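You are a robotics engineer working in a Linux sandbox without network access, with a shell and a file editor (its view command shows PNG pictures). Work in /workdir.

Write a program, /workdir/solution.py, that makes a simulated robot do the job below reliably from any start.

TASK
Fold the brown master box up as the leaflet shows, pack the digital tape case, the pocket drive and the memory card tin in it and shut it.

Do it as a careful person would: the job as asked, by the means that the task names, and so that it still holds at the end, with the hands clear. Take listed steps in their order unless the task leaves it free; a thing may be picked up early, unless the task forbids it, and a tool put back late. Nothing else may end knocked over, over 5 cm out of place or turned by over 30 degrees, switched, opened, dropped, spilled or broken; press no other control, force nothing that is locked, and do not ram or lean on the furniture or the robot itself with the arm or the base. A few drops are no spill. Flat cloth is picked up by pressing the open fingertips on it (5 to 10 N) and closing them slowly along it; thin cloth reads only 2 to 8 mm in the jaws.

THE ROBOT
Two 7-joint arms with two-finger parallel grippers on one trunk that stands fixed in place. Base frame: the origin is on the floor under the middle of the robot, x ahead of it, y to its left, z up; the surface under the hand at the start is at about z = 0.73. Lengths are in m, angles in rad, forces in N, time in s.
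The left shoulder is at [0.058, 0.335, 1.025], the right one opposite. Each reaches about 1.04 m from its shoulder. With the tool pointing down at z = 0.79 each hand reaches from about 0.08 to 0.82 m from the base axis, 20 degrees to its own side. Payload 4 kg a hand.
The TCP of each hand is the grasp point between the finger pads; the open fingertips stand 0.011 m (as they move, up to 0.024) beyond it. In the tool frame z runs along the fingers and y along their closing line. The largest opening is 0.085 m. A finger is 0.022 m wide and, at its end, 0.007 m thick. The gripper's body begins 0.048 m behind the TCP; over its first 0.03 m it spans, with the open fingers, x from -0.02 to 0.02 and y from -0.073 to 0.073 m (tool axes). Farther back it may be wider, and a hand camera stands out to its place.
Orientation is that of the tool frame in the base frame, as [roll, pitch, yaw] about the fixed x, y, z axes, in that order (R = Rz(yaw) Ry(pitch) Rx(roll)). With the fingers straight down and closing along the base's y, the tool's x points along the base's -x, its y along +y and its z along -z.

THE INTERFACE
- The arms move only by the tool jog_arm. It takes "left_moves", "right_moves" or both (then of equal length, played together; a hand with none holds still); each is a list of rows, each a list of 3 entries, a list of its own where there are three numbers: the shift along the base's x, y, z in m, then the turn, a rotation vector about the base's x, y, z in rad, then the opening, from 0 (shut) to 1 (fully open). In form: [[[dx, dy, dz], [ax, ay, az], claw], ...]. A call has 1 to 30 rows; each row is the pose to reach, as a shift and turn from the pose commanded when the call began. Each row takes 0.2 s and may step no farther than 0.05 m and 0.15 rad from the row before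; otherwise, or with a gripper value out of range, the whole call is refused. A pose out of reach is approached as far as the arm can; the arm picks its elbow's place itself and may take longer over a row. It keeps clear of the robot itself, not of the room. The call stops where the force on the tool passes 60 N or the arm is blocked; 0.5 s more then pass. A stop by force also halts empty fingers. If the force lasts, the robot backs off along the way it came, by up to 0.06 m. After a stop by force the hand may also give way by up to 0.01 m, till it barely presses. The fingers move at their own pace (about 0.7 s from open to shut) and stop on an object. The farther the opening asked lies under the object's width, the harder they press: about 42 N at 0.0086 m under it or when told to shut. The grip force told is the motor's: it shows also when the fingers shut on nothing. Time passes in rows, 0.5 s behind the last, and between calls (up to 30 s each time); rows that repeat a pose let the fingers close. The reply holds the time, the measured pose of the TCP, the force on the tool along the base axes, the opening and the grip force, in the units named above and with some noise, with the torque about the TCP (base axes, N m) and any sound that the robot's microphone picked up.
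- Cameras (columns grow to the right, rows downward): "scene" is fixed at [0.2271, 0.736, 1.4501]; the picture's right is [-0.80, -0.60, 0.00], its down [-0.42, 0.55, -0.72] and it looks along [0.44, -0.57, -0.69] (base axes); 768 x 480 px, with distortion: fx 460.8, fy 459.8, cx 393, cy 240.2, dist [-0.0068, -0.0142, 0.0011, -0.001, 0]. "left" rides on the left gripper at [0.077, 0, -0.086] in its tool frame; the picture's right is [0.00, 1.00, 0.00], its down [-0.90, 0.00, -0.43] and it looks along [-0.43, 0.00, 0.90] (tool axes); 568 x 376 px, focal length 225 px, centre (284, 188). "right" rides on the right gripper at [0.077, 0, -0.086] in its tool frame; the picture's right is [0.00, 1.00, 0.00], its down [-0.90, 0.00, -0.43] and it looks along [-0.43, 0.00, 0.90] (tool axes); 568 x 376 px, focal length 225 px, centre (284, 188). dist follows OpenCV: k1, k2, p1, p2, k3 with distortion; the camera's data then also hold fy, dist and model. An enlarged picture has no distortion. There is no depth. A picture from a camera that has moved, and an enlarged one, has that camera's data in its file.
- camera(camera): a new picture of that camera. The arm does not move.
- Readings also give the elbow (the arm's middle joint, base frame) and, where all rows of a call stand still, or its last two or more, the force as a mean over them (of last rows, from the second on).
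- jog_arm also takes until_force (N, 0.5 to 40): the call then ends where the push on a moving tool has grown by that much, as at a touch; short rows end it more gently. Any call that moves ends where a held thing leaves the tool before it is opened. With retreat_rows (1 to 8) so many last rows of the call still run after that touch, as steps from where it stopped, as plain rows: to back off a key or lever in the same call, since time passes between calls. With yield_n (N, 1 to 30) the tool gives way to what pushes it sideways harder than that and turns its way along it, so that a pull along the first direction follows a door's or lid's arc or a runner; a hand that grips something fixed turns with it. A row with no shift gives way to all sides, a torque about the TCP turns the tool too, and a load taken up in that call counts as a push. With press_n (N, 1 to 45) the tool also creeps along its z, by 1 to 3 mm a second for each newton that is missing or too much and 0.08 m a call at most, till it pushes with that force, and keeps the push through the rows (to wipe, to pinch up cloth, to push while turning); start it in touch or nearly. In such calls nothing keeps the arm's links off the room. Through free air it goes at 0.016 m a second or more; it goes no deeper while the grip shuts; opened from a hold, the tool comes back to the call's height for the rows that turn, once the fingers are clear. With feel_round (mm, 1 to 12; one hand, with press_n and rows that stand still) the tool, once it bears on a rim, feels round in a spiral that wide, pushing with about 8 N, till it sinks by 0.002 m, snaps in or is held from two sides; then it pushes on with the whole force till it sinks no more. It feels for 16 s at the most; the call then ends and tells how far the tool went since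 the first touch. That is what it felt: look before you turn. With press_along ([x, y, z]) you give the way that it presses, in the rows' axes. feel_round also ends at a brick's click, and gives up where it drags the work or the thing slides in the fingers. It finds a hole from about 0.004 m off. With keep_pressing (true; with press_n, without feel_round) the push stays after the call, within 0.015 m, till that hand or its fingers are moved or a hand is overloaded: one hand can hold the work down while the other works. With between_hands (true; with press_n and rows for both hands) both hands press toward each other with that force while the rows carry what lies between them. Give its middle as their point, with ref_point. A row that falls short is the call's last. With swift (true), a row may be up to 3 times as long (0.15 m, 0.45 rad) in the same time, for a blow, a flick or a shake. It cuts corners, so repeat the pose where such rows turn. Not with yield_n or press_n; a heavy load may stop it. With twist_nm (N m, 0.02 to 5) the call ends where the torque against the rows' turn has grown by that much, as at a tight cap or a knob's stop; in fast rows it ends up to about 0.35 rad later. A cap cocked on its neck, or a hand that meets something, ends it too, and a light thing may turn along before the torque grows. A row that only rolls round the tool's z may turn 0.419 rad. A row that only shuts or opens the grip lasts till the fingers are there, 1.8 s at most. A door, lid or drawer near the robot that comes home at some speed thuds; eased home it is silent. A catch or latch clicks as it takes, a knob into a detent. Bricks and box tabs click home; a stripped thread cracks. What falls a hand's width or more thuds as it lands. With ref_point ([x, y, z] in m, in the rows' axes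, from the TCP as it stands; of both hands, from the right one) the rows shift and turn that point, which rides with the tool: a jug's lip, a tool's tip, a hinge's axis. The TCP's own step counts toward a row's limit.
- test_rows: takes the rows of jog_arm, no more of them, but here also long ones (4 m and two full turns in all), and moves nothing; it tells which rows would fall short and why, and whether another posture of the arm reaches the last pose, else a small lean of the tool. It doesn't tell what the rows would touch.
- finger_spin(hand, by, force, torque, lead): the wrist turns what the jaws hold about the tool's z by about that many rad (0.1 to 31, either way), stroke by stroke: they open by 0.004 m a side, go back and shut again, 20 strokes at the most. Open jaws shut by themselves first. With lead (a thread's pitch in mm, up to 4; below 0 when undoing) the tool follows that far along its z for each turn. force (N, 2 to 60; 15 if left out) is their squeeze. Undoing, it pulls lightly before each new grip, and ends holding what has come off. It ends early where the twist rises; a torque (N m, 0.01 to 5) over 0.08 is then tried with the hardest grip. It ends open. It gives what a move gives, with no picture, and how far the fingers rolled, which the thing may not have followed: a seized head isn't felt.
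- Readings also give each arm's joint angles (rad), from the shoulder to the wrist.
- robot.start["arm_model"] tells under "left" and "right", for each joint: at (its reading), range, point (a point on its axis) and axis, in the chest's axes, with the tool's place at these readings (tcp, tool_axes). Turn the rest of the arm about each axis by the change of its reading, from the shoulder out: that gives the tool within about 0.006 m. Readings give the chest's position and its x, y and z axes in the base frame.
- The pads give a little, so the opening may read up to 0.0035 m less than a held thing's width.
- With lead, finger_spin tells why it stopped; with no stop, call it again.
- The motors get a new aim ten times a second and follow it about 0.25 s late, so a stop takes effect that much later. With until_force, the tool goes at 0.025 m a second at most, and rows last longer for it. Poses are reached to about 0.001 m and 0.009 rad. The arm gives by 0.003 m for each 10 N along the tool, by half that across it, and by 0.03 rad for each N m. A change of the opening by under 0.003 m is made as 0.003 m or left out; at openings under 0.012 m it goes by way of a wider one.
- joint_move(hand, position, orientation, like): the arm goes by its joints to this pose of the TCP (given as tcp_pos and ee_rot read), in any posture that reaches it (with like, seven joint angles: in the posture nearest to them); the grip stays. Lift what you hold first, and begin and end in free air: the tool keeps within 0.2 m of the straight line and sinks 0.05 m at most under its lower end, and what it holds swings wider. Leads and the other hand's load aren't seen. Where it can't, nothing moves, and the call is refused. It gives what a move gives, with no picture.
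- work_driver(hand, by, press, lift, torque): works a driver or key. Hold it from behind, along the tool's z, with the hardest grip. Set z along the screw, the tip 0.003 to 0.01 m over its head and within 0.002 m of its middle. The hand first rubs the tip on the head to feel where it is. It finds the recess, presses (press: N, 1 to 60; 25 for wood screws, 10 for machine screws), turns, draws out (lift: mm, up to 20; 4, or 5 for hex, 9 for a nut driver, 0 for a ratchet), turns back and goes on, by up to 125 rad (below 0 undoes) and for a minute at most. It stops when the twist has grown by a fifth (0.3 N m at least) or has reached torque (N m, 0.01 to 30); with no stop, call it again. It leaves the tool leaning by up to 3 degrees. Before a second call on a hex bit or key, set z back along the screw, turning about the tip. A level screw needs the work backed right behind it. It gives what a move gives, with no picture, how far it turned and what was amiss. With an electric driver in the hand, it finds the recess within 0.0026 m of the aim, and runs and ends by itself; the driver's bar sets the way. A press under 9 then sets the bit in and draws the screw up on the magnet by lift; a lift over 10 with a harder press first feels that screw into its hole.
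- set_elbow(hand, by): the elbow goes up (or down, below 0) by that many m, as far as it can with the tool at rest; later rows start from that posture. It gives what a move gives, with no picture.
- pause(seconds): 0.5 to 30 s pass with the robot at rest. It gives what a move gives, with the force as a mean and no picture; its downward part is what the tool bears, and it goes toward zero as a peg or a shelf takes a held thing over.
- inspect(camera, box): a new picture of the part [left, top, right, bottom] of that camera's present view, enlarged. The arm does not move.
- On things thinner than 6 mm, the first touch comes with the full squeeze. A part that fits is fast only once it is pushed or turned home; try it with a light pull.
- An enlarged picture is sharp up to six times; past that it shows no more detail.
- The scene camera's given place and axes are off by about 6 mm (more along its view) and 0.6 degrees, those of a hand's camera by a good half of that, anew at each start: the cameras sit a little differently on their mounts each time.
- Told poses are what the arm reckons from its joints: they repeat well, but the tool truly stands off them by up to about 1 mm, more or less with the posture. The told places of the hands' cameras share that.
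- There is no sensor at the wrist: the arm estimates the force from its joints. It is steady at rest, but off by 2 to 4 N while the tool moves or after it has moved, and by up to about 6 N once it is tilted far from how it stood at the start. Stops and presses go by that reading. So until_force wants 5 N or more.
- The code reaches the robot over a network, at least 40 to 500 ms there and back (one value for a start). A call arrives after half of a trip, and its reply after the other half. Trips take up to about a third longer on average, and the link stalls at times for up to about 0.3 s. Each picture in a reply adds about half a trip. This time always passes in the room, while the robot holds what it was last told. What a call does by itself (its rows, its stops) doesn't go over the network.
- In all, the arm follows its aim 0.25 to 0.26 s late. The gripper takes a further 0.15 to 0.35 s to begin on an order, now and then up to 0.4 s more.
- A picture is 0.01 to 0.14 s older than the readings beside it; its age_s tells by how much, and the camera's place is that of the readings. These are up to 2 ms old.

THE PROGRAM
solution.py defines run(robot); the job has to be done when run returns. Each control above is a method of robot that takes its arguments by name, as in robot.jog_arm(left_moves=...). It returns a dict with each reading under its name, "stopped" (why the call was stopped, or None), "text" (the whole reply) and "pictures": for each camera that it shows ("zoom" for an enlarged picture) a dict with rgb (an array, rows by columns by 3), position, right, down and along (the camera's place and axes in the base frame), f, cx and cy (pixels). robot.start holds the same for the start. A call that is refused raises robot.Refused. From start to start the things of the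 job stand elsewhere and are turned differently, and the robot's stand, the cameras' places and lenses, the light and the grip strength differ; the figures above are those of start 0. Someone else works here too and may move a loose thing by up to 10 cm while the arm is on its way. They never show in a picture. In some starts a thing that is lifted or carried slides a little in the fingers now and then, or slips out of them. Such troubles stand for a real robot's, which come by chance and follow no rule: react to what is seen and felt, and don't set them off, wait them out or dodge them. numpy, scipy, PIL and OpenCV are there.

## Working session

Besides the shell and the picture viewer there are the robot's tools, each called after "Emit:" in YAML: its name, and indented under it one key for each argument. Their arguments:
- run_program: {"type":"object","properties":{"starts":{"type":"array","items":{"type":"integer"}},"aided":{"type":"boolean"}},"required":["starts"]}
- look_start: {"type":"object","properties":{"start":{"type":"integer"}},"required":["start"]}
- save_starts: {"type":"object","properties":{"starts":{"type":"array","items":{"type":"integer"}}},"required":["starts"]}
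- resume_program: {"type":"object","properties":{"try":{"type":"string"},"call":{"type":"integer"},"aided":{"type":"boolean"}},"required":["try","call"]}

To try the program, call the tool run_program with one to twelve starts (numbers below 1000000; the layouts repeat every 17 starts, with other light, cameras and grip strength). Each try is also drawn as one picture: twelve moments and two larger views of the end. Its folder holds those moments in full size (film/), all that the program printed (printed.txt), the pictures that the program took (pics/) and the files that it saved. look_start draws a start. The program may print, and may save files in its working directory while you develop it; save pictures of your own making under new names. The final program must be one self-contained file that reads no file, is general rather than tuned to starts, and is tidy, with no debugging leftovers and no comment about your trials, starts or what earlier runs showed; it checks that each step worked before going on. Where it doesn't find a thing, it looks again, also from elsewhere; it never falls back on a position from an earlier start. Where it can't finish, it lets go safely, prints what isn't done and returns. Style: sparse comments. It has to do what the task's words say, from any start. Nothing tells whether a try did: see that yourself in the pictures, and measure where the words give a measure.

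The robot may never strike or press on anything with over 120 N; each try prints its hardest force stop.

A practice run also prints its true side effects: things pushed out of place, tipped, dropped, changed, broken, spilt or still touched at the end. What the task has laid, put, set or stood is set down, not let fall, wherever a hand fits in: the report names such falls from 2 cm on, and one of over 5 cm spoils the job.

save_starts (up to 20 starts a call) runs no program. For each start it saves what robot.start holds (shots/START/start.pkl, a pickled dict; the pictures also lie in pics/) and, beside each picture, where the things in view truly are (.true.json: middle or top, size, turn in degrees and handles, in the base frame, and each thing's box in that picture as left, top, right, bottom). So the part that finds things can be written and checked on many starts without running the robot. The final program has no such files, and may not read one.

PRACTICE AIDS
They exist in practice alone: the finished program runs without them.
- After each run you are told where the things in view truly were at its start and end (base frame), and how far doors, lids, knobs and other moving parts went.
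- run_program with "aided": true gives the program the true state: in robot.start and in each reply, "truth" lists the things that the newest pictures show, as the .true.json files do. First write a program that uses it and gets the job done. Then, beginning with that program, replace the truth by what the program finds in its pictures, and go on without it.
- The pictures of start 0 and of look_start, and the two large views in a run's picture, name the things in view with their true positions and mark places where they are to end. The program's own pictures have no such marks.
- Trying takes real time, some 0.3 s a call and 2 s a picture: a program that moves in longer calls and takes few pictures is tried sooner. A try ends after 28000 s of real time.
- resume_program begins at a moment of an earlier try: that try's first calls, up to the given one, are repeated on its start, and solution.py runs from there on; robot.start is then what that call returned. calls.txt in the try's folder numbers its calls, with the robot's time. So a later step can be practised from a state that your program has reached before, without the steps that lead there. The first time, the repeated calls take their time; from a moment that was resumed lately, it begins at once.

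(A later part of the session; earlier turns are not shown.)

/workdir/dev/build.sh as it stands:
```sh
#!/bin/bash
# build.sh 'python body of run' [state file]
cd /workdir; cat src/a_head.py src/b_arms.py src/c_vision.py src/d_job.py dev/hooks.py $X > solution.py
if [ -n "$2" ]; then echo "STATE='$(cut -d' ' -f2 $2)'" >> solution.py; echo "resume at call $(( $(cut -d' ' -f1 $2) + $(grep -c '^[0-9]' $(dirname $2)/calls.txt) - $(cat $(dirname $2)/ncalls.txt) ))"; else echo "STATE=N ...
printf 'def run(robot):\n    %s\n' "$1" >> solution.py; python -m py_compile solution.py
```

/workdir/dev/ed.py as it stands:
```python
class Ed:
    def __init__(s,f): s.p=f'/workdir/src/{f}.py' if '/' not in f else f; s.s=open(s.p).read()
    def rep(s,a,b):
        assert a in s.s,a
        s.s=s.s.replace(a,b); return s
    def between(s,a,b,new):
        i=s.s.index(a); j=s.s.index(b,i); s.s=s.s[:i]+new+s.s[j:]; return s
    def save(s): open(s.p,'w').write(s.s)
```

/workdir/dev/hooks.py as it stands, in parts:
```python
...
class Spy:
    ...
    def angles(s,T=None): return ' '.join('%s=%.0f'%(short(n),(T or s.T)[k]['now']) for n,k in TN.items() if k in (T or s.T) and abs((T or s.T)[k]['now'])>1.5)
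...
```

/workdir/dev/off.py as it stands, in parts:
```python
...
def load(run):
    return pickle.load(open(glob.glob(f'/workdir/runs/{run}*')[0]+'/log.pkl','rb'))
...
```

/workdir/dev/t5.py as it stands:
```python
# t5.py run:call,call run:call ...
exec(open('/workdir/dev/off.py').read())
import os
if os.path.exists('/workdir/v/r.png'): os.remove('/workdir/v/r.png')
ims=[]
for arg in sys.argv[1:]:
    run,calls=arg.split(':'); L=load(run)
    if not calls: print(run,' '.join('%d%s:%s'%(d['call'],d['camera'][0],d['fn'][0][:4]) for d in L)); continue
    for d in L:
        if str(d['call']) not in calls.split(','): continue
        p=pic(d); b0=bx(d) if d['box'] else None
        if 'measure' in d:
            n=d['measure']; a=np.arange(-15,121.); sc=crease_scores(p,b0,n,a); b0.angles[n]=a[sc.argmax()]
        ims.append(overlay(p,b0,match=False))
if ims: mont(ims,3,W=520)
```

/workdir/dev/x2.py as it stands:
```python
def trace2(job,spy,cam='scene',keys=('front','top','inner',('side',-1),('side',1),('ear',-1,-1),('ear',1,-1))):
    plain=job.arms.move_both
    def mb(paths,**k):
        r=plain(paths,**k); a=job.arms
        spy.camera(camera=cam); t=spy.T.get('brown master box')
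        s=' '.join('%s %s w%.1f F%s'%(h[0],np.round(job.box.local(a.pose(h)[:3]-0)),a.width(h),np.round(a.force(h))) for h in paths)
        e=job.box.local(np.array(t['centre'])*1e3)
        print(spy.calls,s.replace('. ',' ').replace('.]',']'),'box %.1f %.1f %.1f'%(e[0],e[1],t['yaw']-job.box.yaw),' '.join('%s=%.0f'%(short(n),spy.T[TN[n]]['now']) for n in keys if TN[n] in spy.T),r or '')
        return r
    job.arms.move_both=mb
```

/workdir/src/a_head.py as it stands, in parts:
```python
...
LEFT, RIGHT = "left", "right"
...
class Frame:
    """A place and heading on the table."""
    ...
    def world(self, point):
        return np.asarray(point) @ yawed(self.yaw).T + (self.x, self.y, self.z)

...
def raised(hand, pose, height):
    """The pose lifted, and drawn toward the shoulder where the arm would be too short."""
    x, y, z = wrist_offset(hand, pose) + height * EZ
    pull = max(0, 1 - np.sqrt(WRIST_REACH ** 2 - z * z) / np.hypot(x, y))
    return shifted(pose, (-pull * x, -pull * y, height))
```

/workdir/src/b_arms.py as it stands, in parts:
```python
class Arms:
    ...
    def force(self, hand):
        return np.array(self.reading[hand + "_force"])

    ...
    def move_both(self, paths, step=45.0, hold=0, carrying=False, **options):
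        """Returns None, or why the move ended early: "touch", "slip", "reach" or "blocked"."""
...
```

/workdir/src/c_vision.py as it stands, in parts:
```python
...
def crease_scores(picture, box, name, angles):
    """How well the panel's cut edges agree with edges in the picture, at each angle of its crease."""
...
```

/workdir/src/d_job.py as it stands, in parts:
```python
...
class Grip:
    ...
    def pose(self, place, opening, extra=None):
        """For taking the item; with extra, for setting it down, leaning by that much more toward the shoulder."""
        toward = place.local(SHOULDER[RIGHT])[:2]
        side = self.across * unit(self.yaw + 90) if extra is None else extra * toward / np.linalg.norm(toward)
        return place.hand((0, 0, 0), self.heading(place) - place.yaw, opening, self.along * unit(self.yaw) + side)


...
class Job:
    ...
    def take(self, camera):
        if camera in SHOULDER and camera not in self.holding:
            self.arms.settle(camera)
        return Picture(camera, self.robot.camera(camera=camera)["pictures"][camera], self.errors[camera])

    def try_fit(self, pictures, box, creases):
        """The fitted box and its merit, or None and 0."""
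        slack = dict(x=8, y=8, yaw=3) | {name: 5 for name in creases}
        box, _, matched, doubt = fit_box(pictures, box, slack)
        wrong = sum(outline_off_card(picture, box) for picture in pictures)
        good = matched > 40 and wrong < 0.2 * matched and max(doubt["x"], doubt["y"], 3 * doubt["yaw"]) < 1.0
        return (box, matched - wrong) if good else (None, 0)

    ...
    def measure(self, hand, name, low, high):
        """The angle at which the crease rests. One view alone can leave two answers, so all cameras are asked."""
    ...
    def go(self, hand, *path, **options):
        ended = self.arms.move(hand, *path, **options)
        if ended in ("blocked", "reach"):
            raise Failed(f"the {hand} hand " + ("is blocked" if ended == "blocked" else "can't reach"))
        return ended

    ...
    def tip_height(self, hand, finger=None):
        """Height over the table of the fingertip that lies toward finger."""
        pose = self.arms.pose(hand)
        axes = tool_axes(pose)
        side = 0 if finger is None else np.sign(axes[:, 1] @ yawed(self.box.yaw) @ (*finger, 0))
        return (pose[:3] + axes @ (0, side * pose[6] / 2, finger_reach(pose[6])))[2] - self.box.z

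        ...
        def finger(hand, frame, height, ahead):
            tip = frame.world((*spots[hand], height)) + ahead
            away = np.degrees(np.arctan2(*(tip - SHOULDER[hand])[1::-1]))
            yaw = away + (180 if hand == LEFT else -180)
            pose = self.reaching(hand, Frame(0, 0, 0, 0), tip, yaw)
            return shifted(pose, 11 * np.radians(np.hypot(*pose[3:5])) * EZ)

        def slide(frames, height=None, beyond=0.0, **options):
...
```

Emit:
resume_program:
  try: "058_start13"
  call: 141
  aided: true

```text
start 13: the program ran to its end; ended at 328 s after 55 calls; force stops 0; side effects: none; picture: runs/060_start13/film.png
truly, at the start (base frame, m): brown master box middle [0.591, 0.088, 0.731], turned 0.0 degrees; digital tape case middle [0.784, -0.189, 0.747], turned -86.0 degrees; brown master box inside top [0.591, 0.09, 0.733], turned 0.0 degrees; pocket drive middle [0.697, -0.194, 0.747], turned -86.0 degrees; memory card tin middle [0.609, -0.2, 0.747], turned -86.0 degrees; brown master box left back ear middle [0.468, 0.2, 0.731], turned to 0.0 degrees (shut 90.0, open 0.0); brown master box left lid wing middle [0.478, 0.312, 0.731], turned to 0.0 degrees (shut 90.0, open 0.0); brown master box back wall middle [0.591, 0.201, 0.731], turned to -0.0 degrees (shut 90.0, open 0.0); brown master box lid middle [0.59, 0.309, 0.731], turned to 0.0 degrees (shut 90.0, open 0.0); brown master box left side middle [0.468, 0.088, 0.731], turned to -0.0 degrees (shut 90.0, open 0.0); masters board middle [0.697, -0.194, 0.734], turned -86.0 degrees; brown master box lid flap middle [0.59, 0.413, 0.731], turned to 0.0 degrees (shut 90.0, open 0.0); brown master box right back ear middle [0.714, 0.201, 0.731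], turned to 0.0 degrees (shut 90.0, open 0.0); brown master box inner wall middle [0.592, -0.084, 0.731], turned to -0.0 degrees (shut 90.0, open 0.0); brown master box right lid wing middle [0.703, 0.313, 0.731], turned to 0.0 degrees (shut 90.0, open 0.0); brown master box left front ear middle [0.468, -0.025, 0.731], turned to -0.0 degrees (shut 90.0, open 0.0)
truly, at the end (base frame, m): brown master box middle [0.545, 0.168, 0.732], turned 0.0 degrees; digital tape case middle [0.784, -0.189, 0.747], turned -86.0 degrees; brown master box inside top [0.545, 0.17, 0.733], turned 0.0 degrees; pocket drive middle [0.697, -0.194, 0.747], turned -86.0 degrees; memory card tin middle [0.609, -0.2, 0.747], turned -86.0 degrees; brown master box left side middle [0.448, 0.168, 0.758], turned to 88.8 degrees (shut 90.0, open 0.0); brown master box left back ear middle [0.477, 0.255, 0.759], turned to 82.1 degrees (shut 90.0, open 0.0); brown master box wall top middle [0.545, 0.085, 0.785], turned to 82.2 degrees (shut 90.0, open 0.0); brown master box left front ear middle [0.478, 0.085, 0.759], turned to 89.6 degrees (shut 90.0, open 0.0); brown master box inner wall middle [0.545, 0.088, 0.759], turned to 97.0 degrees (shut 90.0, open 0.0); brown master box front wall middle [0.545, 0.081, 0.758], turned to 89.5 degrees (shut 90.0, open 0.0); brown master box back wall middle [0.545, 0.281, 0.732], turned to -0.2 degrees (shut 90.0, open 0.0); brown master box right back ear middle [0.613, 0.256, 0.759], turned to 81.1 degrees (shut 90.0, open 0.0); brown master box right side middle [0.642, 0.168, 0.758], turned to 88.8 degrees (shut 90.0, open 0.0); masters board middle [0.697, -0.194, 0.734], turned -86.0 degrees; brown master box left lid wing middle [0.432, 0.393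, 0.732], turned to 0.0 degrees (shut 90.0, open 0.0)
truly, parts that move: brown master box left back ear turns from 90 (shut) to 0 (open) degrees: 0 at the start, 0 to 82.2 on the way, 82.1 at the end; brown master box left lid wing turns from 90 (shut) to 0 (open) degrees: 0 at the start, 0 to 0 on the way, 0 at the end; brown master box back wall turns from 90 (shut) to 0 (open) degrees: -0 at the start, -0.9 to 0.1 on the way, -0.2 at the end; brown master box lid turns from 90 (shut) to 0 (open) degrees: 0 at the start, 0 to 0.2 on the way, 0.1 at the end; brown master box left side turns from 90 (shut) to 0 (open) degrees: -0 at the start, -0 to 88.8 on the way, 88.8 at the end; brown master box lid flap turns from 90 (shut) to 0 (open) degrees: 0 at the start, 0 to 0 on the way, 0 at the end; brown master box right back ear turns from 90 (shut) to 0 (open) degrees: 0 at the start, 0 to 81.1 on the way, 81.1 at the end; brown master box inner wall turns from 90 (shut) to 0 (open) degrees: -0 at the start, -0 to 122.3 on the way, 97 at the end
ox -1.1 0.1 0.0 FW=0 WT=19 IW=0 LS=83 RS=84 LFE=83 RFE=82 
5 l [ 0 66 30] w0.0 F[0 0 0] box 1.3 -0.3 0.6 FW=0 WT=19 IW=0 LS=83 RS=84 LFE=83 RFE=82 
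7 l [-1 67 24] w0.0 F[ 1  0 26] box 1.3 -0.3 0.6 FW=0 WT=19 IW=0 LS=83 RS=84 LFE=83 RFE=82 
9 r [   0 -223  107] w0.0 F[ 0 -3 -1] box 1.3 -0.3 0.6 FW=0 WT=19 IW=0 LS=83 RS=84 LFE=83 RFE=82 
12 r [   0 -229   49] w0.0 F[ 1 -2 -1] box 0.6 -1.7 0.3 FW=0 WT=19 IW=0 LS=83 RS=84 LFE=83 RFE=82 
14 r [   0 -214   24] w0.0 F[ -2 -12   1] box 0.6 -1.7 0.3 FW=-0 WT=20 IW=0 LS=83 RS=84 LFE=83 RFE=82 
16 r [   0 -100  116] w0.0 F[ 2 -5  1] box 0.6 -1.7 0.3 FW=72 WT=35 IW=7 LS=82 RS=82 LFE=86 RFE=86 
18 r [  1 -71  77] w54.5 F[-0 -3  5] box 0.6 -1.7 0.3 FW=91 WT=49 IW=33 LS=82 RS=82 LFE=98 RFE=98 
20 r [  1 -75  62] w31.7 F[-3 -8 20] box 0.6 -1.7 0.3 FW=91 WT=32 IW=97 LS=84 RS=84 LFE=92 RFE=92 
22 r [  1 -77  57] w27.1 F[-4 -4 15] box 0.6 -1.7 0.3 FW=89 WT=37 IW=107 LS=85 RS=85 LFE=90 RFE=90 
24 r [  1 -82  50] w14.4 F[-2 -4  6] box 0.6 -1.7 0.3 FW=90 WT=52 IW=122 LS=87 RS=87 LFE=90 RFE=90 
26 r [ -0 -85  46] w18.7 F[1 2 1] box 0.6 -1.7 0.3 FW=90 WT=49 IW=121 LS=88 RS=88 LFE=90 RFE=90 
28 r [  0 -84  46] w9.1 F[-0 -8  4] box 0.6 -1.7 0.3 FW=90 WT=58 IW=121 LS=88 RS=88 LFE=90 RFE=90 
30 r [ -0 -83  45] w12.0 F[ 1  1 -0] box 0.5 -0.7 0.3 FW=90 WT=53 IW=122 LS=88 RS=88 LFE=90 RFE=90 
32 r [ 22 -83  38] w11.5 F[-4 -2  3] box 1.5 -0.7 0.3 FW=90 WT=55 IW=121 LS=88 RS=88 LFE=90 RFE=90 
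34 r [ 22 -84  37] w10.1 F[-3 -2  2] box 1.5 -0.7 0.3 FW=90 WT=58 IW=120 LS=88 RS=88 LFE=90 RFE=90 
36 l [-6 66 50] w0.0 F[ 0  2 -0] box 4.5 -0.7 0.3 FW=90 WT=60 IW=120 LS=88 RS=88 LFE=90 RFE=90 
38 l [ -1  66 123] w0.0 F[0 1 1] box 4.5 -0.7 0.3 FW=90 WT=60 IW=120 LS=88 RS=88 LFE=90 RFE=90 
40 l [-66 -72  88] w0.0 F[-1  2 -1] box 5.5 -0.7 0.3 FW=90 WT=60 IW=119 LS=88 RS=88 LFE=90 RFE=90 
42 l [-66 -73  80] w0.0 F[-4  5 24] box 5.5 0.3 0.3 FW=90 WT=66 IW=114 LS=88 RS=88 LFE=90 RFE=90 
 ! 43  click, click44 l [-66 -73  78] w0.0 F[-5  5 28] box 5.5 0.3 0.3 FW=90 WT=80 IW=100 LS=89 RS=89 LFE=90 RFE=90 
46 r [ 25 -83  38] w10.3 F[-1 -3  2] box 5.5 0.3 0.3 FW=90 WT=81 IW=98 LS=89 RS=89 LFE=90 RFE=90 
 F2748 r [ 25 -82  47] w30.0 F[-1 -1 -0] box 5.5 -0.7 0.3 FW=90 WT=82 IW=98 LS=89 RS=89 LFE=90 RFE=90 
50 r [  26 -215  173] w30.0 F[-2 -2 -1] box 5.5 -0.7 0.3 FW=90 WT=82 IW=97 LS=89 RS=89 LFE=90 RFE=90 
52 l [-67  10 170] w0.0 F[1 0 0] box 5.5 -0.7 0.3 FW=90 WT=82 IW=97 LS=89 RS=89 LFE=90 RFE=90 
END FW=90 WT=82 IW=97 LS=89 LFE=90 LBE=82 RS=89 RFE=90 RBE=81
```

```bash
cd /workdir; X=dev/x2.py dev/build.sh 'job,spy=drive(robot,[trace2,lambda j,s:j.roll_front()],STATE)' runs/058_start8/state_lift_front.txt; python dev/t5.py 058_start11: | cut -c1-700;  python dev/t5.py 058_start10: | cut -c1-700
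```

```text
resume at call 149
058_start11 1l:surv 2r:surv 3s:surv 5l:surv 6r:surv 8l:surv 9r:surv 11l:surv 12r:surv 14l:surv 15r:surv 18l:look 19r:look 25l:look 26r:look 31r:look 35l:look 45l:meas 46r:meas 47s:meas 49l:look 50r:look 51s:look 56l:meas 57r:meas 58s:meas 60l:look 61r:look 62s:look 67l:meas 68r:meas 69s:meas 71l:look 72r:look 73s:look 78l:meas 79r:meas 80s:meas 88l:look 89r:look 90s:look 92l:look 93r:look 99l:look 100r:look 104r:look 108l:look 109r:look 110s:look 115l:meas 116r:meas 117s:meas 119l:look 129l:meas 130r:meas 131s:meas 136r:look 140l:look 146l:meas 147r:meas 148s:meas 150l:look 156l:meas 157r:meas 158s:meas 160l:look 166l:meas 167r:meas 168s:meas 170l:look 176l:meas 177r:meas 178s:meas 184l:look
058_start10 1l:surv 2r:surv 3s:surv 5l:surv 6r:surv 8l:surv 9r:surv 11l:surv 12r:surv 14l:surv 15r:surv 18l:look 19r:look 26l:look 27r:look 28s:look 30l:look 31r:look 38l:look 39r:look 40s:look 42l:look 43r:look 49l:look 50r:look 51s:look 53l:look 54r:look 60l:look 61r:look 62s:look 67l:look 69l:look 70r:look 76l:look 77r:look 78s:look 80l:look 81r:look 87l:look 88r:look 90l:look 91r:look 97l:look 98r:look 100l:look 101r:look 107l:look 108r:look 110l:look 111r:look 115r:look 119l:look 129l:meas 130r:meas 131s:meas 133l:look 141l:meas 142r:meas 143s:meas 148r:look 152l:look 158l:meas 159r:meas 160s:meas 162l:look 168l:meas 169r:meas 170s:meas 172l:look 178l:meas 179r:meas 180s:meas 182l:look 
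```

Emit:
resume_program:
  try: "058_start8"
  call: 149
  aided: true

```text
start 8: the program ran to its end; ended at 320 s after 55 calls; force stops 0; side effects: none; picture: runs/061_start8/film.png
truly, at the start (base frame, m): brown master box middle [0.485, 0.13, 0.731], turned -3.0 degrees; digital tape case middle [0.68, -0.143, 0.747], turned -82.0 degrees; brown master box inside top [0.485, 0.131, 0.733], turned -3.0 degrees; pocket drive middle [0.593, -0.156, 0.747], turned -82.0 degrees; memory card tin middle [0.506, -0.169, 0.747], turned -82.0 degrees; brown master box back wall middle [0.492, 0.243, 0.731], turned to -0.0 degrees (shut 90.0, open 0.0); brown master box right back ear middle [0.614, 0.235, 0.731], turned to 0.0 degrees (shut 90.0, open 0.0); brown master box right side middle [0.608, 0.122, 0.731], turned to 0.0 degrees (shut 90.0, open 0.0); brown master box left back ear middle [0.369, 0.249, 0.731], turned to 0.0 degrees (shut 90.0, open 0.0); brown master box lid middle [0.498, 0.351, 0.731], turned to 0.0 degrees (shut 90.0, open 0.0); brown master box left side middle [0.362, 0.137, 0.731], turned to -0.0 degrees (shut 90.0, open 0.0); brown master box right lid wing middle [0.611, 0.347, 0.731], turned to 0.0 degrees (shut 90.0, open 0.0); brown master box front wall middle [0.478, 0.017, 0.731], turned to -0.0 degrees (shut 90.0, open 0.0); brown master box left lid wing middle [0.386, 0.361, 0.731], turned to 0.0 degrees (shut 90.0, open 0.0); brown master box right front ear middle [0.601, 0.01, 0.731], turned to -0.0 degrees (shut 90.0, open 0.0); brown master box wall top middle [0.476, -0.013, 0.731], turned to -0.0 degrees (shut 90.0, open 0.0)
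truly, at the end (base frame, m): brown master box middle [0.539, 0.165, 0.732], turned -2.0 degrees; digital tape case middle [0.68, -0.143, 0.747], turned -82.0 degrees; brown master box inside top [0.539, 0.167, 0.733], turned -2.0 degrees; pocket drive middle [0.593, -0.156, 0.747], turned -82.0 degrees; memory card tin middle [0.506, -0.169, 0.747], turned -82.0 degrees; brown master box left side middle [0.442, 0.168, 0.758], turned to 88.8 degrees (shut 90.0, open 0.0); brown master box left back ear middle [0.474, 0.254, 0.759], turned to 82.9 degrees (shut 90.0, open 0.0); brown master box wall top middle [0.536, 0.082, 0.785], turned to 82.1 degrees (shut 90.0, open 0.0); brown master box left front ear middle [0.469, 0.084, 0.759], turned to 89.6 degrees (shut 90.0, open 0.0); brown master box inner wall middle [0.536, 0.085, 0.759], turned to 97.0 degrees (shut 90.0, open 0.0); brown master box front wall middle [0.536, 0.078, 0.758], turned to 89.5 degrees (shut 90.0, open 0.0); masters board middle [0.593, -0.156, 0.734], turned -82.0 degrees; brown master box back wall middle [0.543, 0.278, 0.732], turned to -0.1 degrees (shut 90.0, open 0.0); brown master box right back ear middle [0.61, 0.249, 0.759], turned to 83.8 degrees (shut 90.0, open 0.0); brown master box right side middle [0.636, 0.162, 0.758], turned to 88.8 degrees (shut 90.0, open 0.0); brown master box left lid wing middle [0.434, 0.393, 0.732], turned to 0.0 degrees (shut 90.0, open 0.0)
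truly, parts that move: brown master box back wall turns from 90 (shut) to 0 (open) degrees: -0 at the start, -0.9 to 0.1 on the way, -0.1 at the end; brown master box right back ear turns from 90 (shut) to 0 (open) degrees: 0 at the start, -15.7 to 143 on the way, 83.8 at the end; brown master box right side turns from 90 (shut) to 0 (open) degrees: 0 at the start, 0 to 141.9 on the way, 88.8 at the end; brown master box left back ear turns from 90 (shut) to 0 (open) degrees: 0 at the start, -23.6 to 141.8 on the way, 82.9 at the end; brown master box lid turns from 90 (shut) to 0 (open) degrees: 0 at the start, 0 to 0 on the way, 0 at the end; brown master box left side turns from 90 (shut) to 0 (open) degrees: -0 at the start, -0 to 144.8 on the way, 88.8 at the end; brown master box right lid wing turns from 90 (shut) to 0 (open) degrees: 0 at the start, 0 to 0 on the way, 0 at the end; brown master box front wall turns from 90 (shut) to 0 (open) degrees: -0 at the start, -0.6 to 90.9 on the way, 89.5 at the end
ox -0.2 0.0 -0.1 FW=0 WT=10 IW=16 LS=85 RS=84 LFE=84 RFE=84 
5 l [-0 67 31] w0.0 F[0 0 0] box 1.4 0.4 0.0 FW=0 WT=10 IW=16 LS=85 RS=84 LFE=84 RFE=84 
7 l [-2 67 24] w0.0 F[ 0  1 26] box 1.4 0.4 0.0 FW=0 WT=10 IW=16 LS=85 RS=84 LFE=84 RFE=84 
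9 r [  -0 -223  108] w0.0 F[1 2 0] box 1.4 0.4 0.0 FW=0 WT=10 IW=16 LS=85 RS=84 LFE=84 RFE=84 
12 r [  -1 -228   50] w0.0 F[-3 -0  0] box 0.5 -1.5 0.3 FW=-0 WT=10 IW=16 LS=85 RS=84 LFE=84 RFE=84 
14 r [  -1 -210   25] w0.0 F[-1 -0  2] box 0.5 -1.5 0.3 FW=0 WT=10 IW=16 LS=85 RS=84 LFE=84 RFE=84 
16 r [ -1 -99 116] w0.0 F[-1 -2  2] box 0.5 -1.5 0.3 FW=70 WT=20 IW=29 LS=84 RS=83 LFE=86 RFE=86 
18 r [ -1 -72  74] w54.0 F[-0 -1  7] box 0.5 -1.5 0.3 FW=91 WT=46 IW=41 LS=84 RS=83 LFE=95 RFE=96 
20 r [ -0 -76  60] w30.0 F[-5 -9 17] box 0.5 -1.5 0.3 FW=91 WT=33 IW=100 LS=84 RS=84 LFE=92 RFE=92 
22 r [  0 -78  56] w26.0 F[-4 -4 15] box 0.5 -1.5 0.3 FW=89 WT=36 IW=108 LS=85 RS=85 LFE=90 RFE=90 
24 r [  0 -84  49] w11.6 F[-4 -4 10] box 0.5 -1.5 0.3 FW=90 WT=52 IW=123 LS=87 RS=87 LFE=90 RFE=90 
26 r [ -2 -82  45] w15.6 F[1 6 1] box 0.5 -1.5 0.3 FW=90 WT=45 IW=122 LS=88 RS=88 LFE=90 RFE=90 
28 r [ -2 -85  45] w9.2 F[-4 -6  3] box 0.5 -1.5 0.3 FW=90 WT=58 IW=121 LS=88 RS=88 LFE=90 RFE=90 
30 r [ -1 -84  45] w12.0 F[-3  2  2] box 0.5 -1.5 0.3 FW=90 WT=52 IW=122 LS=88 RS=88 LFE=90 RFE=90 
32 r [ 21 -83  38] w11.6 F[-8 -0  2] box 2.5 -1.4 1.3 FW=90 WT=55 IW=121 LS=88 RS=88 LFE=90 RFE=90 
34 r [ 22 -84  37] w9.6 F[-6 -0  2] box 2.5 -1.4 1.3 FW=90 WT=59 IW=120 LS=88 RS=88 LFE=90 RFE=90 
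36 l [-7 66 50] w0.0 F[ 0  0 -1] box 6.4 0.7 0.3 FW=90 WT=60 IW=120 LS=88 RS=88 LFE=90 RFE=90 
38 l [ -2  66 124] w0.0 F[-0 -1  1] box 6.4 0.7 0.3 FW=90 WT=60 IW=120 LS=88 RS=88 LFE=90 RFE=90 
40 l [-66 -71  89] w0.0 F[-1  3  1] box 7.4 -0.2 0.3 FW=90 WT=60 IW=119 LS=88 RS=88 LFE=90 RFE=90 
42 l [-66 -72  80] w0.0 F[-4  3 26] box 6.4 -0.3 0.3 FW=90 WT=62 IW=117 LS=88 RS=88 LFE=90 RFE=90 
 ! 43  click, click44 l [-66 -73  78] w0.0 F[-4  5 30] box 6.4 -0.3 0.3 FW=90 WT=80 IW=100 LS=89 RS=89 LFE=90 RFE=90 
46 r [ 25 -83  38] w10.4 F[-3 -1  3] box 6.4 -0.3 0.3 FW=90 WT=81 IW=98 LS=89 RS=89 LFE=90 RFE=90 
 F2948 r [ 24 -82  47] w30.4 F[-0  0  2] box 7.4 -0.2 0.3 FW=90 WT=82 IW=98 LS=89 RS=89 LFE=90 RFE=90 
50 r [  24 -215  174] w30.4 F[1 1 1] box 7.4 -0.2 0.3 FW=90 WT=82 IW=97 LS=89 RS=89 LFE=90 RFE=90 
52 l [-66  10 171] w0.0 F[-0 -0 -0] box 5.5 -1.3 0.3 FW=90 WT=82 IW=97 LS=89 RS=89 LFE=90 RFE=90 
END FW=90 WT=82 IW=97 LS=89 LFE=90 LBE=83 RS=89 RFE=90 RBE=84
```

```bash
cd /workdir; python dev/t5.py 058_start11:45,46,47 058_start10:18,26,27,38,49,76
```

```text
(no output)
```

View /workdir/v/r.png

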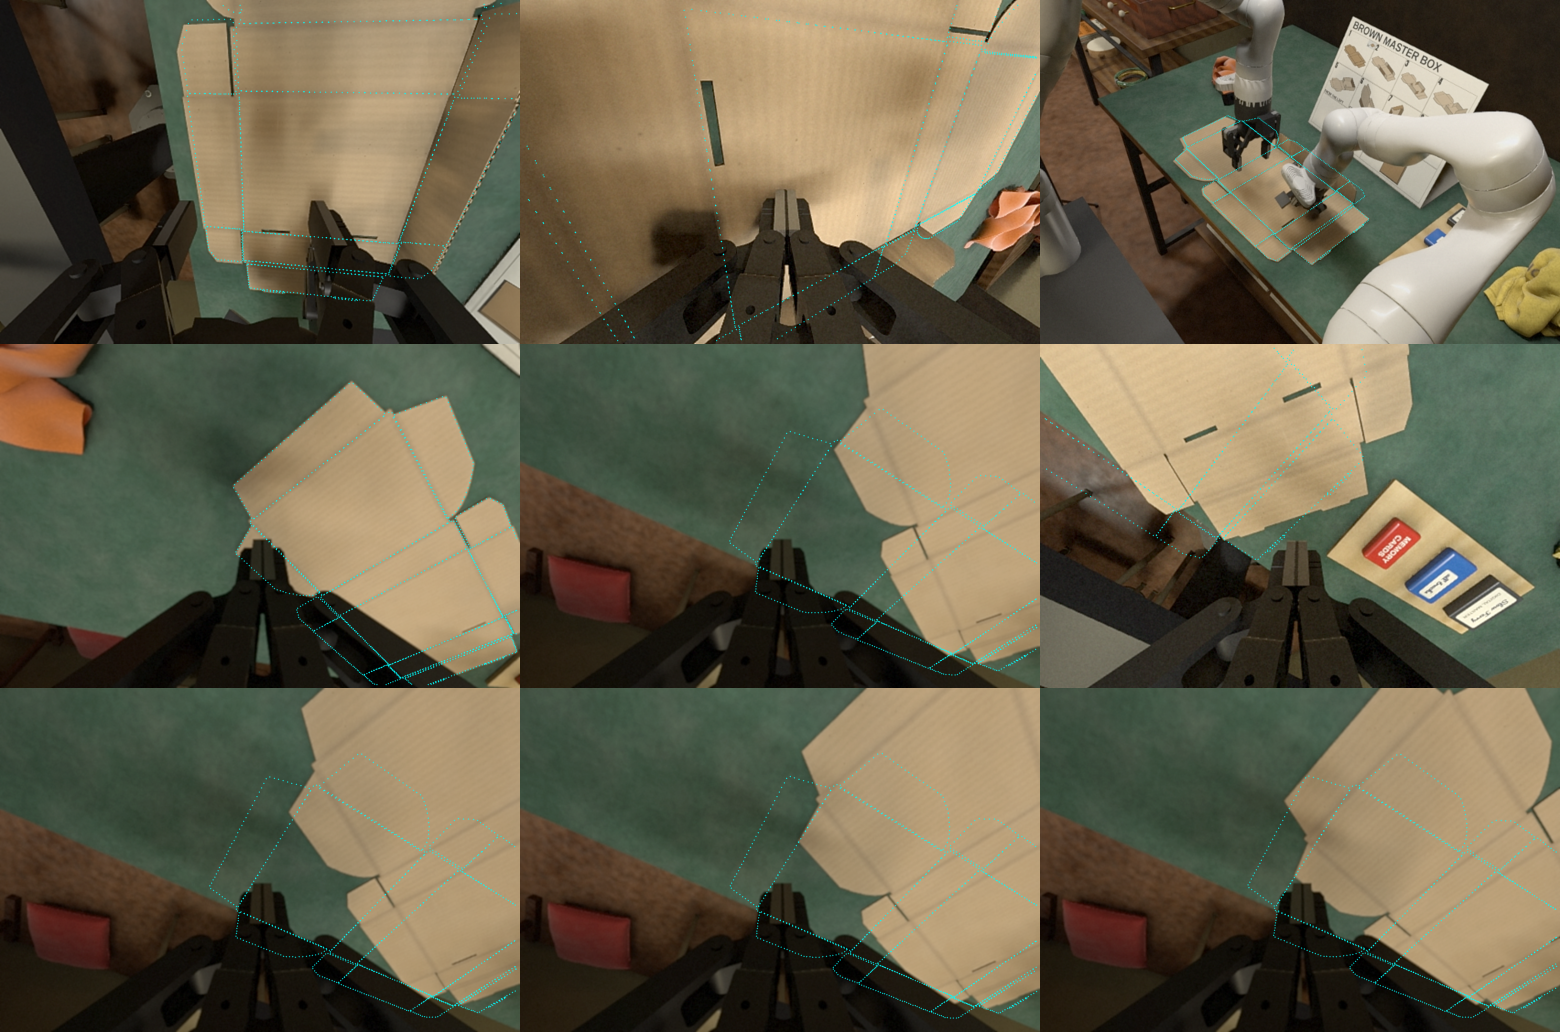

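```bash
cd /workdir; python - <<'E'
exec(open('/workdir/dev/off.py').read())
for run in ('058_start10','058_start12','058_start14','058_start13'):
    L=load(run); last=None
    for d in L:
        if d['tag']=='lay_out' and 'brown master box' in d['truth']:
            t=d['truth']['brown master box']; s='%.0f,%.0f,%.0f'%(t['centre'][0]*1e3,t['centre'][1]*1e3,t['yaw'])
            if s!=last: print(d['call'],s,end=' | ')
            last=s
    print()
E
cat >> dev/x2.py <<'E'
def trace3(job,spy):
    plain=job.arms.move_both
    def mb(paths,**k):
        r=plain(paths,**k); a=job.arms
        print(spy.calls,' '.join('%s z%.1f lean%s F%s'%(h[0],job.tip_height(h),np.round(a.pose(h)[3:5]),np.round(a.force(h))) for h in paths).replace('. ',' ').replace('.]',']'))
        return r
    job.arms.move_both=mb
    look=job.look
    def lk(*a,**k):
        r=look(*a,**k); print(' box %.0f %.0f %.1f'%(job.box.x,job.box.y,job.box.yaw)); job.n=getattr(job,'n',0)+1
        if job.n>3: raise ValueError
        return r
    job.look=lk
E
X=dev/x2.py dev/build.sh 'job,spy=drive(robot,[trace3,lambda j,s:j.lay_out()],STATE)' runs/058_start10/state_survey.txt
```

```text
18 601,247,-31 | 26 578,256,-27 | 38 572,269,-23 | 49 558,263,-19 | 60 548,269,-16 | 76 539,270,-13 | 87 527,272,-9 | 97 510,272,-3 | 107 503,271,-1 | 
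19 664,245,10 | 26 559,207,2 | 36 542,204,0 | 
18 632,234,20 | 25 565,236,4 | 35 550,240,1 | 
18 591,88,0 | 25 553,161,0 | 32 546,171,0 | 
resume at call 16
```

Emit:
resume_program:
  try: "058_start10"
  call: 16
  aided: true

```text
start 10: the program ran to its end; ended at 62 s after 27 calls; force stops 0; side effects: none; picture: runs/062_start10/film.png
truly, at the start (base frame, m): brown master box middle [0.601, 0.247, 0.731], turned -31.0 degrees; digital tape case middle [0.573, -0.197, 0.747], turned -171.0 degrees; brown master box inside top [0.602, 0.249, 0.733], turned -31.0 degrees; pocket drive middle [0.56, -0.11, 0.747], turned -171.0 degrees; memory card tin middle [0.546, -0.023, 0.747], turned -171.0 degrees; brown master box left side middle [0.496, 0.312, 0.731], turned to 0.0 degrees (shut 90.0, open 0.0); brown master box left front ear middle [0.437, 0.216, 0.731], turned to -0.0 degrees (shut 90.0, open 0.0); brown master box front wall middle [0.542, 0.151, 0.731], turned to -0.0 degrees (shut 90.0, open 0.0); brown master box wall top middle [0.526, 0.125, 0.731], turned to -0.0 degrees (shut 90.0, open 0.0); brown master box left back ear middle [0.555, 0.408, 0.731], turned to 0.0 degrees (shut 90.0, open 0.0); brown master box inner wall middle [0.511, 0.1, 0.731], turned to -0.0 degrees (shut 90.0, open 0.0); brown master box back wall middle [0.66, 0.344, 0.731], turned to -0.0 degrees (shut 90.0, open 0.0); brown master box right side middle [0.706, 0.183, 0.731], turned to 0.0 degrees (shut 90.0, open 0.0); brown master box right front ear middle [0.647, 0.087, 0.731], turned to -0.0 degrees (shut 90.0, open 0.0); masters board middle [0.56, -0.11, 0.734], turned -171.0 degrees; brown master box right back ear middle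 [0.765, 0.279, 0.731], turned to 0.0 degrees (shut 90.0, open 0.0)
truly, at the end (base frame, m): brown master box middle [0.572, 0.268, 0.731], turned -23.0 degrees; digital tape case middle [0.573, -0.197, 0.747], turned -171.0 degrees; brown master box inside top [0.572, 0.269, 0.733], turned -23.0 degrees; pocket drive middle [0.56, -0.11, 0.747], turned -171.0 degrees; memory card tin middle [0.546, -0.023, 0.747], turned -171.0 degrees; brown master box inner wall middle [0.504, 0.109, 0.732], turned to 0.0 degrees (shut 90.0, open 0.0); brown master box wall top middle [0.516, 0.136, 0.732], turned to -0.0 degrees (shut 90.0, open 0.0); brown master box front wall middle [0.527, 0.163, 0.732], turned to 0.0 degrees (shut 90.0, open 0.0); brown master box left lid wing middle [0.556, 0.519, 0.732], turned to 0.0 degrees (shut 90.0, open 0.0); brown master box right front ear middle [0.641, 0.116, 0.732], turned to 0.0 degrees (shut 90.0, open 0.0); brown master box left front ear middle [0.414, 0.212, 0.732], turned to 0.0 degrees (shut 90.0, open 0.0); brown master box left back ear middle [0.502, 0.419, 0.732], turned to 0.0 degrees (shut 90.0, open 0.0); brown master box lid flap middle [0.698, 0.567, 0.732], turned to 0.0 degrees (shut 90.0, open 0.0); brown master box lid middle [0.658, 0.471, 0.731], turned to 0.0 degrees (shut 90.0, open 0.0); brown master box right side middle [0.685, 0.22, 0.732], turned to 0.0 degrees (shut 90.0, open 0.0); masters board middle [0.56, -0.11, 0.734], turned -171.0 degrees
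truly, parts that move: brown master box left side turns from 90 (shut) to 0 (open) degrees: 0 at the start, 0 to 0 on the way, 0 at the end; brown master box left front ear turns from 90 (shut) to 0 (open) degrees: -0 at the start, -0 to -0 on the way, 0 at the end; brown master box front wall turns from 90 (shut) to 0 (open) degrees: -0 at the start, -0 to -0 on the way, 0 at the end; brown master box wall top turns from 90 (shut) to 0 (open) degrees: -0 at the start, -0 to -0 on the way, -0 at the end; brown master box left back ear turns from 90 (shut) to 0 (open) degrees: 0 at the start, 0 to 0 on the way, 0 at the end; brown master box inner wall turns from 90 (shut) to 0 (open) degrees: -0 at the start, -0 to -0 on the way, 0 at the end; brown master box back wall turns from 90 (shut) to 0 (open) degrees: -0 at the start, -0 to -0 on the way, -0 at the end; brown master box right side turns from 90 (shut) to 0 (open) degrees: 0 at the start, 0 to 0 on the way, 0 at the end
1 l z119.9 lean[0 0] F[-1  0  1] r z120.4 lean[-0 -0] F[-1  0  0]
 box 601 248 -31.4
4 l z12.4 lean[-0 -0] F[ 0 -1  0] r z11.9 lean[-0 -0] F[-1 -0  1]
5 l z3.0 lean[-0 -0] F[-1  1  6] r z1.6 lean[-0 -0] F[-4 -2 12]
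7 l z-0.1 lean[-0 -0] F[4 3 2] r z1.9 lean[-0 -1] F[4 1 9]
8 l z10.1 lean[ 0 -0] F[-2  2 -1] r z9.0 lean[ 0 -0] F[-1 -1 -1]
9 l z120.3 lean[ 0 -0] F[-1  0 -0] r z120.5 lean[ 0 -0] F[-1  0 -0]
 box 578 257 -27.1
13 l z119.1 lean[-0 -0] F[-1  2  1] r z119.5 lean[-0  0] F[-1  0 -0]
 box 578 257 -27.1
16 l z12.1 lean[-0  0] F[0 1 1] r z12.0 lean[ 0 -0] F[-0 -1 -1]
17 l z3.1 lean[-0  0] F[-2  0  6] r z1.9 lean[ 0 -0] F[-2 -4 13]
19 l z0.2 lean[-0 -0] F[0 1 3] r z2.0 lean[-1 -1] F[2 4 8]
20 l z10.3 lean[-0 -0] F[-0  2  1] r z9.4 lean[-0 -0] F[ 0 -1  0]
21 l z120.9 lean[-0  0] F[-0  1 -0] r z119.7 lean[-0 -0] F[ 0 -2  0]
 box 572 268 -23.0
FAILED in f call 24 ValueError()
[('lay_out', 780), ('lk', 1389)]
END
```

```bash
cd /workdir; python - <<'E'
import sys; sys.path.insert(0,'dev')
from ed import Ed
e=Ed('d_job')
e.rep('''            paths = {}
            for hand, depth in ((LEFT, -1), (RIGHT, -5)):
                way = frames[-1].world((*spots[hand], 0)) - self.box.world((*spots[hand], 0))
                ahead = way * min(1, beyond / max(np.linalg.norm(way), 1e-9))
                paths[hand] = [finger(hand, frame, height or depth, ahead * (i + 1) / len(frames))
''','''            paths = {}
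            for hand, way in ways.items():
                far = np.linalg.norm(way)
                depth = -1 - 5 * far / max(map(np.linalg.norm, ways.values()))
                paths[hand] = [finger(hand, frame, height or depth, way * min(1, beyond / far) * (i + 1) / len(frames))
''')
e.rep('''            slide([self.box], 120)
            if self.look(LEFT, RIGHT) > 15:
''','''            ways = {hand: Frame(*goal).world((*spot, 1e-3)) - self.box.world((*spot, 0)) for hand, spot in spots.items()}
            slide([self.box], 120)
            if self.look(LEFT, RIGHT) > 15:
''')
e.save()
E
sed -i 's/job.n>3/job.n>9/' dev/x2.py
X=dev/x2.py dev/build.sh 'job,spy=drive(robot,[trace3,lambda j,s:j.lay_out()],STATE)' runs/058_start10/state_survey.txt
```

```text
resume at call 16
```

Emit:
resume_program:
  try: "058_start10"
  call: 16
  aided: true

```text
start 10: the program ran to its end; ended at 56 s after 25 calls; force stops 0; side effects: none; picture: runs/063_start10/film.png
truly, at the start (base frame, m): brown master box middle [0.601, 0.247, 0.731], turned -31.0 degrees; digital tape case middle [0.573, -0.197, 0.747], turned -171.0 degrees; brown master box inside top [0.602, 0.249, 0.733], turned -31.0 degrees; pocket drive middle [0.56, -0.11, 0.747], turned -171.0 degrees; memory card tin middle [0.546, -0.023, 0.747], turned -171.0 degrees; brown master box left side middle [0.496, 0.312, 0.731], turned to 0.0 degrees (shut 90.0, open 0.0); brown master box left front ear middle [0.437, 0.216, 0.731], turned to -0.0 degrees (shut 90.0, open 0.0); brown master box front wall middle [0.542, 0.151, 0.731], turned to -0.0 degrees (shut 90.0, open 0.0); brown master box wall top middle [0.526, 0.125, 0.731], turned to -0.0 degrees (shut 90.0,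 open 0.0); brown master box left back ear middle [0.555, 0.408, 0.731], turned to 0.0 degrees (shut 90.0, open 0.0); brown master box inner wall middle [0.511, 0.1, 0.731], turned to -0.0 degrees (shut 90.0, open 0.0); brown master box back wall middle [0.66, 0.344, 0.731], turned to -0.0 degrees (shut 90.0, open 0.0); brown master box right side middle [0.706, 0.183, 0.731], turned to 0.0 degrees (shut 90.0, open 0.0); brown master box right front ear middle [0.647, 0.087, 0.731], turned to -0.0 degrees (shut 90.0, open 0.0); masters board middle [0.56, -0.11, 0.734], turned -171.0 degrees; brown master box right back ear middle [0.765, 0.279, 0.731], turned to 0.0 degrees (shut 90.0, open 0.0)
truly, at the end (base frame, m): brown master box middle [0.504, 0.271, 0.732], turned -2.0 degrees; digital tape case middle [0.573, -0.197, 0.747], turned -171.0 degrees; brown master box inside top [0.504, 0.273, 0.733], turned -2.0 degrees; pocket drive middle [0.56, -0.11, 0.747], turned -171.0 degrees; memory card tin middle [0.546, -0.023, 0.747], turned -171.0 degrees; brown master box lid flap middle [0.512, 0.596, 0.731], turned to -0.0 degrees (shut 90.0, open 0.0); brown master box inner wall middle [0.499, 0.099, 0.732], turned to 0.0 degrees (shut 90.0, open 0.0); brown master box wall top middle [0.5, 0.128, 0.732], turned to -0.0 degrees (shut 90.0, open 0.0); brown master box front wall middle [0.501, 0.158, 0.732], turned to 0.0 degrees (shut 90.0, open 0.0); brown master box lid middle [0.51, 0.493, 0.732], turned to -0.0 degrees (shut 90.0, open 0.0); brown master box right front ear middle [0.624, 0.156, 0.732], turned to 0.0 degrees (shut 90.0, open 0.0); brown master box right lid wing middle [0.622, 0.493, 0.732], turned to 0.0 degrees (shut 90.0, open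 0.0); brown master box left lid wing middle [0.397, 0.499, 0.732], turned to 0.0 degrees (shut 90.0, open 0.0); brown master box left front ear middle [0.378, 0.162, 0.732], turned to 0.0 degrees (shut 90.0, open 0.0); brown master box right side middle [0.627, 0.268, 0.732], turned to 0.0 degrees (shut 90.0, open 0.0); brown master box back wall middle [0.507, 0.385, 0.732], turned to 0.0 degrees (shut 90.0, open 0.0)
truly, parts that move: brown master box left side turns from 90 (shut) to 0 (open) degrees: 0 at the start, 0 to 0 on the way, 0 at the end; brown master box left front ear turns from 90 (shut) to 0 (open) degrees: -0 at the start, -0 to -0 on the way, 0 at the end; brown master box front wall turns from 90 (shut) to 0 (open) degrees: -0 at the start, -0 to -0 on the way, 0 at the end; brown master box wall top turns from 90 (shut) to 0 (open) degrees: -0 at the start, -0 to -0 on the way, -0 at the end; brown master box left back ear turns from 90 (shut) to 0 (open) degrees: 0 at the start, 0 to 0 on the way, 0 at the end; brown master box inner wall turns from 90 (shut) to 0 (open) degrees: -0 at the start, -0 to -0 on the way, 0 at the end; brown master box back wall turns from 90 (shut) to 0 (open) degrees: -0 at the start, -0 to -0 on the way, 0 at the end; brown master box right side turns from 90 (shut) to 0 (open) degrees: 0 at the start, 0 to 0 on the way, 0 at the end
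1 l z119.6 lean[0 0] F[-1  1  0] r z120.4 lean[ 0 -1] F[-2 -0  0]
 box 601 248 -31.4
4 l z12.2 lean[-0 -0] F[ 0 -1  1] r z11.6 lean[-0 -0] F[-1 -1  0]
5 l z2.8 lean[-0 -0] F[-5  1 11] r z1.9 lean[-0 -0] F[-3 -2  7]
7 l z0.1 lean[-1 -0] F[4 1 9] r z1.9 lean[-0 -0] F[3 1 5]
8 l z10.5 lean[-0 -0] F[-1  2  1] r z9.3 lean[0 0] F[-0 -1 -0]
9 l z120.4 lean[-1 -0] F[0 1 0] r z120.2 lean[-0  0] F[-2 -0  0]
 box 533 273 -11.5
13 l z119.3 lean[ 0 -0] F[-0  0 -0] r z118.9 lean[-0  0] F[-2  0  1]
 box 533 273 -11.5
16 l z12.2 lean[ 0 -0] F[-0  1 -1] r z12.3 lean[ 0 -0] F[-0 -2  0]
17 l z2.5 lean[ 0 -0] F[-4 -2 15] r z1.8 lean[ 0 -0] F[ 0 -2  5]
18 l z2.5 lean[-1 -0] F[ 6  0 14] r z1.9 lean[ 0 -0] F[-2  3  4]
19 l z10.2 lean[0 0] F[-0  1  0] r z9.8 lean[ 0 -0] F[-2 -1 -0]
20 l z120.8 lean[0 0] F[-0  1  1] r z120.6 lean[ 0 -0] F[-1  0 -0]
 box 504 272 -1.6
END
```

```bash
cd /workdir; python - <<'E'
import sys; sys.path.insert(0,'dev')
from ed import Ed
e=Ed('d_job')
e.rep('''            ways = {hand: Frame(*goal).world((*spot, 1e-3)) - self.box.world((*spot, 0)) for hand, spot in spots.items()}
''','')
e.between('        def slide(frames','            if self.arms.move_both(paths, hold=1, **options)','''        def slide(frames, height=None, beyond=0.0, **options):
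            """The finger with the longer way presses harder; both go a little beyond, as the blank lags."""
            ways = {hand: Frame(*goal).world((*spot, 0)) - self.box.world((*spot, 0)) for hand, spot in spots.items()}
            far = {hand: max(np.linalg.norm(way), 0.1) for hand, way in ways.items()}
            paths = {hand: [finger(hand, frame, height or -1 - 5 * far[hand] / max(far.values()),
                                   ways[hand] * min(1, beyond / far[hand]) * (i + 1) / len(frames))
                            for i, frame in enumerate(frames)] for hand in ways}
''')
e.between('    def measure(','    def survey','''    def measure(self, hand, name, low, high):
        """The angle at which the crease rests. One view can leave two answers, so it is seen from two heights."""
        def scan(pictures, angles):
            scores = sum(crease_scores(picture, self.box, name, angles) for picture in pictures)
            self.box.angles[name] = angles[np.argmax(scores)]

        pictures = [self.take(hand)]
        self.go(hand, raised(hand, self.arms.aim[hand], 60), hold=1)
        pictures += [self.take(hand)]
        scan(pictures + [self.take("scene")], np.arange(low, high + 0.1))
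        self.box = self.try_fit(pictures, self.box, [name])[0] or self.box
        scan(pictures, np.round(self.box.angles[name]) + np.arange(-7.0, 8))
        return self.box.angles[name]

''')
e.save()
E
dev/build.sh 'job,spy=drive(robot,STEPS[2:6],STATE)' runs/058_start11/state_lay_out.txt
```

```text
resume at call 27
```

Emit:
resume_program:
  try: "058_start11"
  call: 27
  aided: true

```text
start 11: the program ran to its end; ended at 287 s after 146 calls; force stops 0; side effects: none; picture: runs/064_start11/film.png
truly, at the start (base frame, m): brown master box middle [0.479, 0.116, 0.731], turned 1.0 degrees; digital tape case middle [0.769, -0.197, 0.747], turned -93.0 degrees; brown master box inside top [0.479, 0.117, 0.733], turned 1.0 degrees; pocket drive middle [0.681, -0.192, 0.747], turned -93.0 degrees; memory card tin middle [0.593, -0.187, 0.747], turned -93.0 degrees; brown master box left side middle [0.356, 0.113, 0.731], turned to -0.0 degrees (shut 90.0, open 0.0); brown master box front wall middle [0.481, 0.002, 0.731], turned to -0.0 degrees (shut 90.0, open 0.0); brown master box back wall middle [0.476, 0.229, 0.731], turned to -0.0 degrees (shut 90.0, open 0.0); brown master box wall top middle [0.482, -0.027, 0.731], turned to -0.0 degrees (shut 90.0, open 0.0); brown master box left front ear middle [0.358, 0.001, 0.731], turned to -0.0 degrees (shut 90.0, open 0.0); brown master box left back ear middle [0.353, 0.226, 0.731], turned to 0.0 degrees (shut 90.0, open 0.0); brown master box right side middle [0.602, 0.118, 0.731], turned to 0.0 degrees (shut 90.0, open 0.0); brown master box inner wall middle [0.483, -0.057, 0.731], turned to -0.0 degrees (shut 90.0, open 0.0); brown master box right front ear middle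 [0.604, 0.006, 0.731], turned to -0.0 degrees (shut 90.0, open 0.0); masters board middle [0.681, -0.192, 0.734], turned -93.0 degrees; brown master box right back ear middle [0.599, 0.231, 0.731], turned to 0.0 degrees (shut 90.0, open 0.0)
truly, at the end (base frame, m): brown master box middle [0.539, 0.163, 0.732], turned 0.0 degrees; digital tape case middle [0.769, -0.197, 0.747], turned -93.0 degrees; brown master box inside top [0.539, 0.165, 0.733], turned 0.0 degrees; pocket drive middle [0.681, -0.192, 0.747], turned -93.0 degrees; memory card tin middle [0.593, -0.187, 0.747], turned -93.0 degrees; brown master box left side middle [0.442, 0.164, 0.758], turned to 88.8 degrees (shut 90.0, open 0.0); brown master box left back ear middle [0.472, 0.251, 0.759], turned to 82.3 degrees (shut 90.0, open 0.0); brown master box wall top middle [0.539, 0.08, 0.785], turned to 81.9 degrees (shut 90.0, open 0.0); brown master box left front ear middle [0.471, 0.08, 0.759], turned to 89.6 degrees (shut 90.0, open 0.0); brown master box inner wall middle [0.539, 0.084, 0.759], turned to 97.3 degrees (shut 90.0, open 0.0); brown master box front wall middle [0.539, 0.077, 0.758], turned to 89.5 degrees (shut 90.0, open 0.0); brown master box back wall middle [0.54, 0.277, 0.732], turned to -0.1 degrees (shut 90.0, open 0.0); brown master box right back ear middle [0.608, 0.25, 0.759], turned to 82.4 degrees (shut 90.0, open 0.0); brown master box right side middle [0.636, 0.163, 0.758], turned to 88.8 degrees (shut 90.0, open 0.0); masters board middle [0.681, -0.192, 0.734], turned -93.0 degrees; brown master box left lid wing middle [0.428, 0.389, 0.732], turned to 0.0 degrees (shut 90.0, open 0.0)
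truly, parts that move: brown master box left side turns from 90 (shut) to 0 (open) degrees: -0 at the start, -0 to 144.2 on the way, 88.8 at the end; brown master box front wall turns from 90 (shut) to 0 (open) degrees: -0 at the start, -0.1 to 91.5 on the way, 89.5 at the end; brown master box back wall turns from 90 (shut) to 0 (open) degrees: -0 at the start, -1.2 to -0 on the way, -0.1 at the end; brown master box wall top turns from 90 (shut) to 0 (open) degrees: -0 at the start, -0.1 to 81.9 on the way, 81.9 at the end; brown master box left front ear turns from 90 (shut) to 0 (open) degrees: -0 at the start, -22.1 to 140.3 on the way, 89.6 at the end; brown master box left back ear turns from 90 (shut) to 0 (open) degrees: 0 at the start, -22.1 to 140.6 on the way, 82.3 at the end; brown master box right side turns from 90 (shut) to 0 (open) degrees: 0 at the start, 0 to 140.8 on the way, 88.8 at the end; brown master box inner wall turns from 90 (shut) to 0 (open) degrees: -0 at the start, -1 to 121.9 on the way, 97.3 at the end
 RS 83/82 LS 85/84 [2] c39 F10 ; RFE 84/84 RBE 82/82 LBE 82/82 LFE 82/82 [3] c90 F4 ; IW 20/23 [4] c115 F14 ; ! 139  click, click F26 [5] c143 F29 ;END FW=90 WT=82 IW=97 LS=89 LFE=90 LBE=82 RS=89 RFE=90 RBE=82
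```

```bash
cd /workdir; cp -r src keep/src_064; dev/build.sh 'job,spy=drive(robot,STEPS,STATE)'
```

```text
(no output)
```

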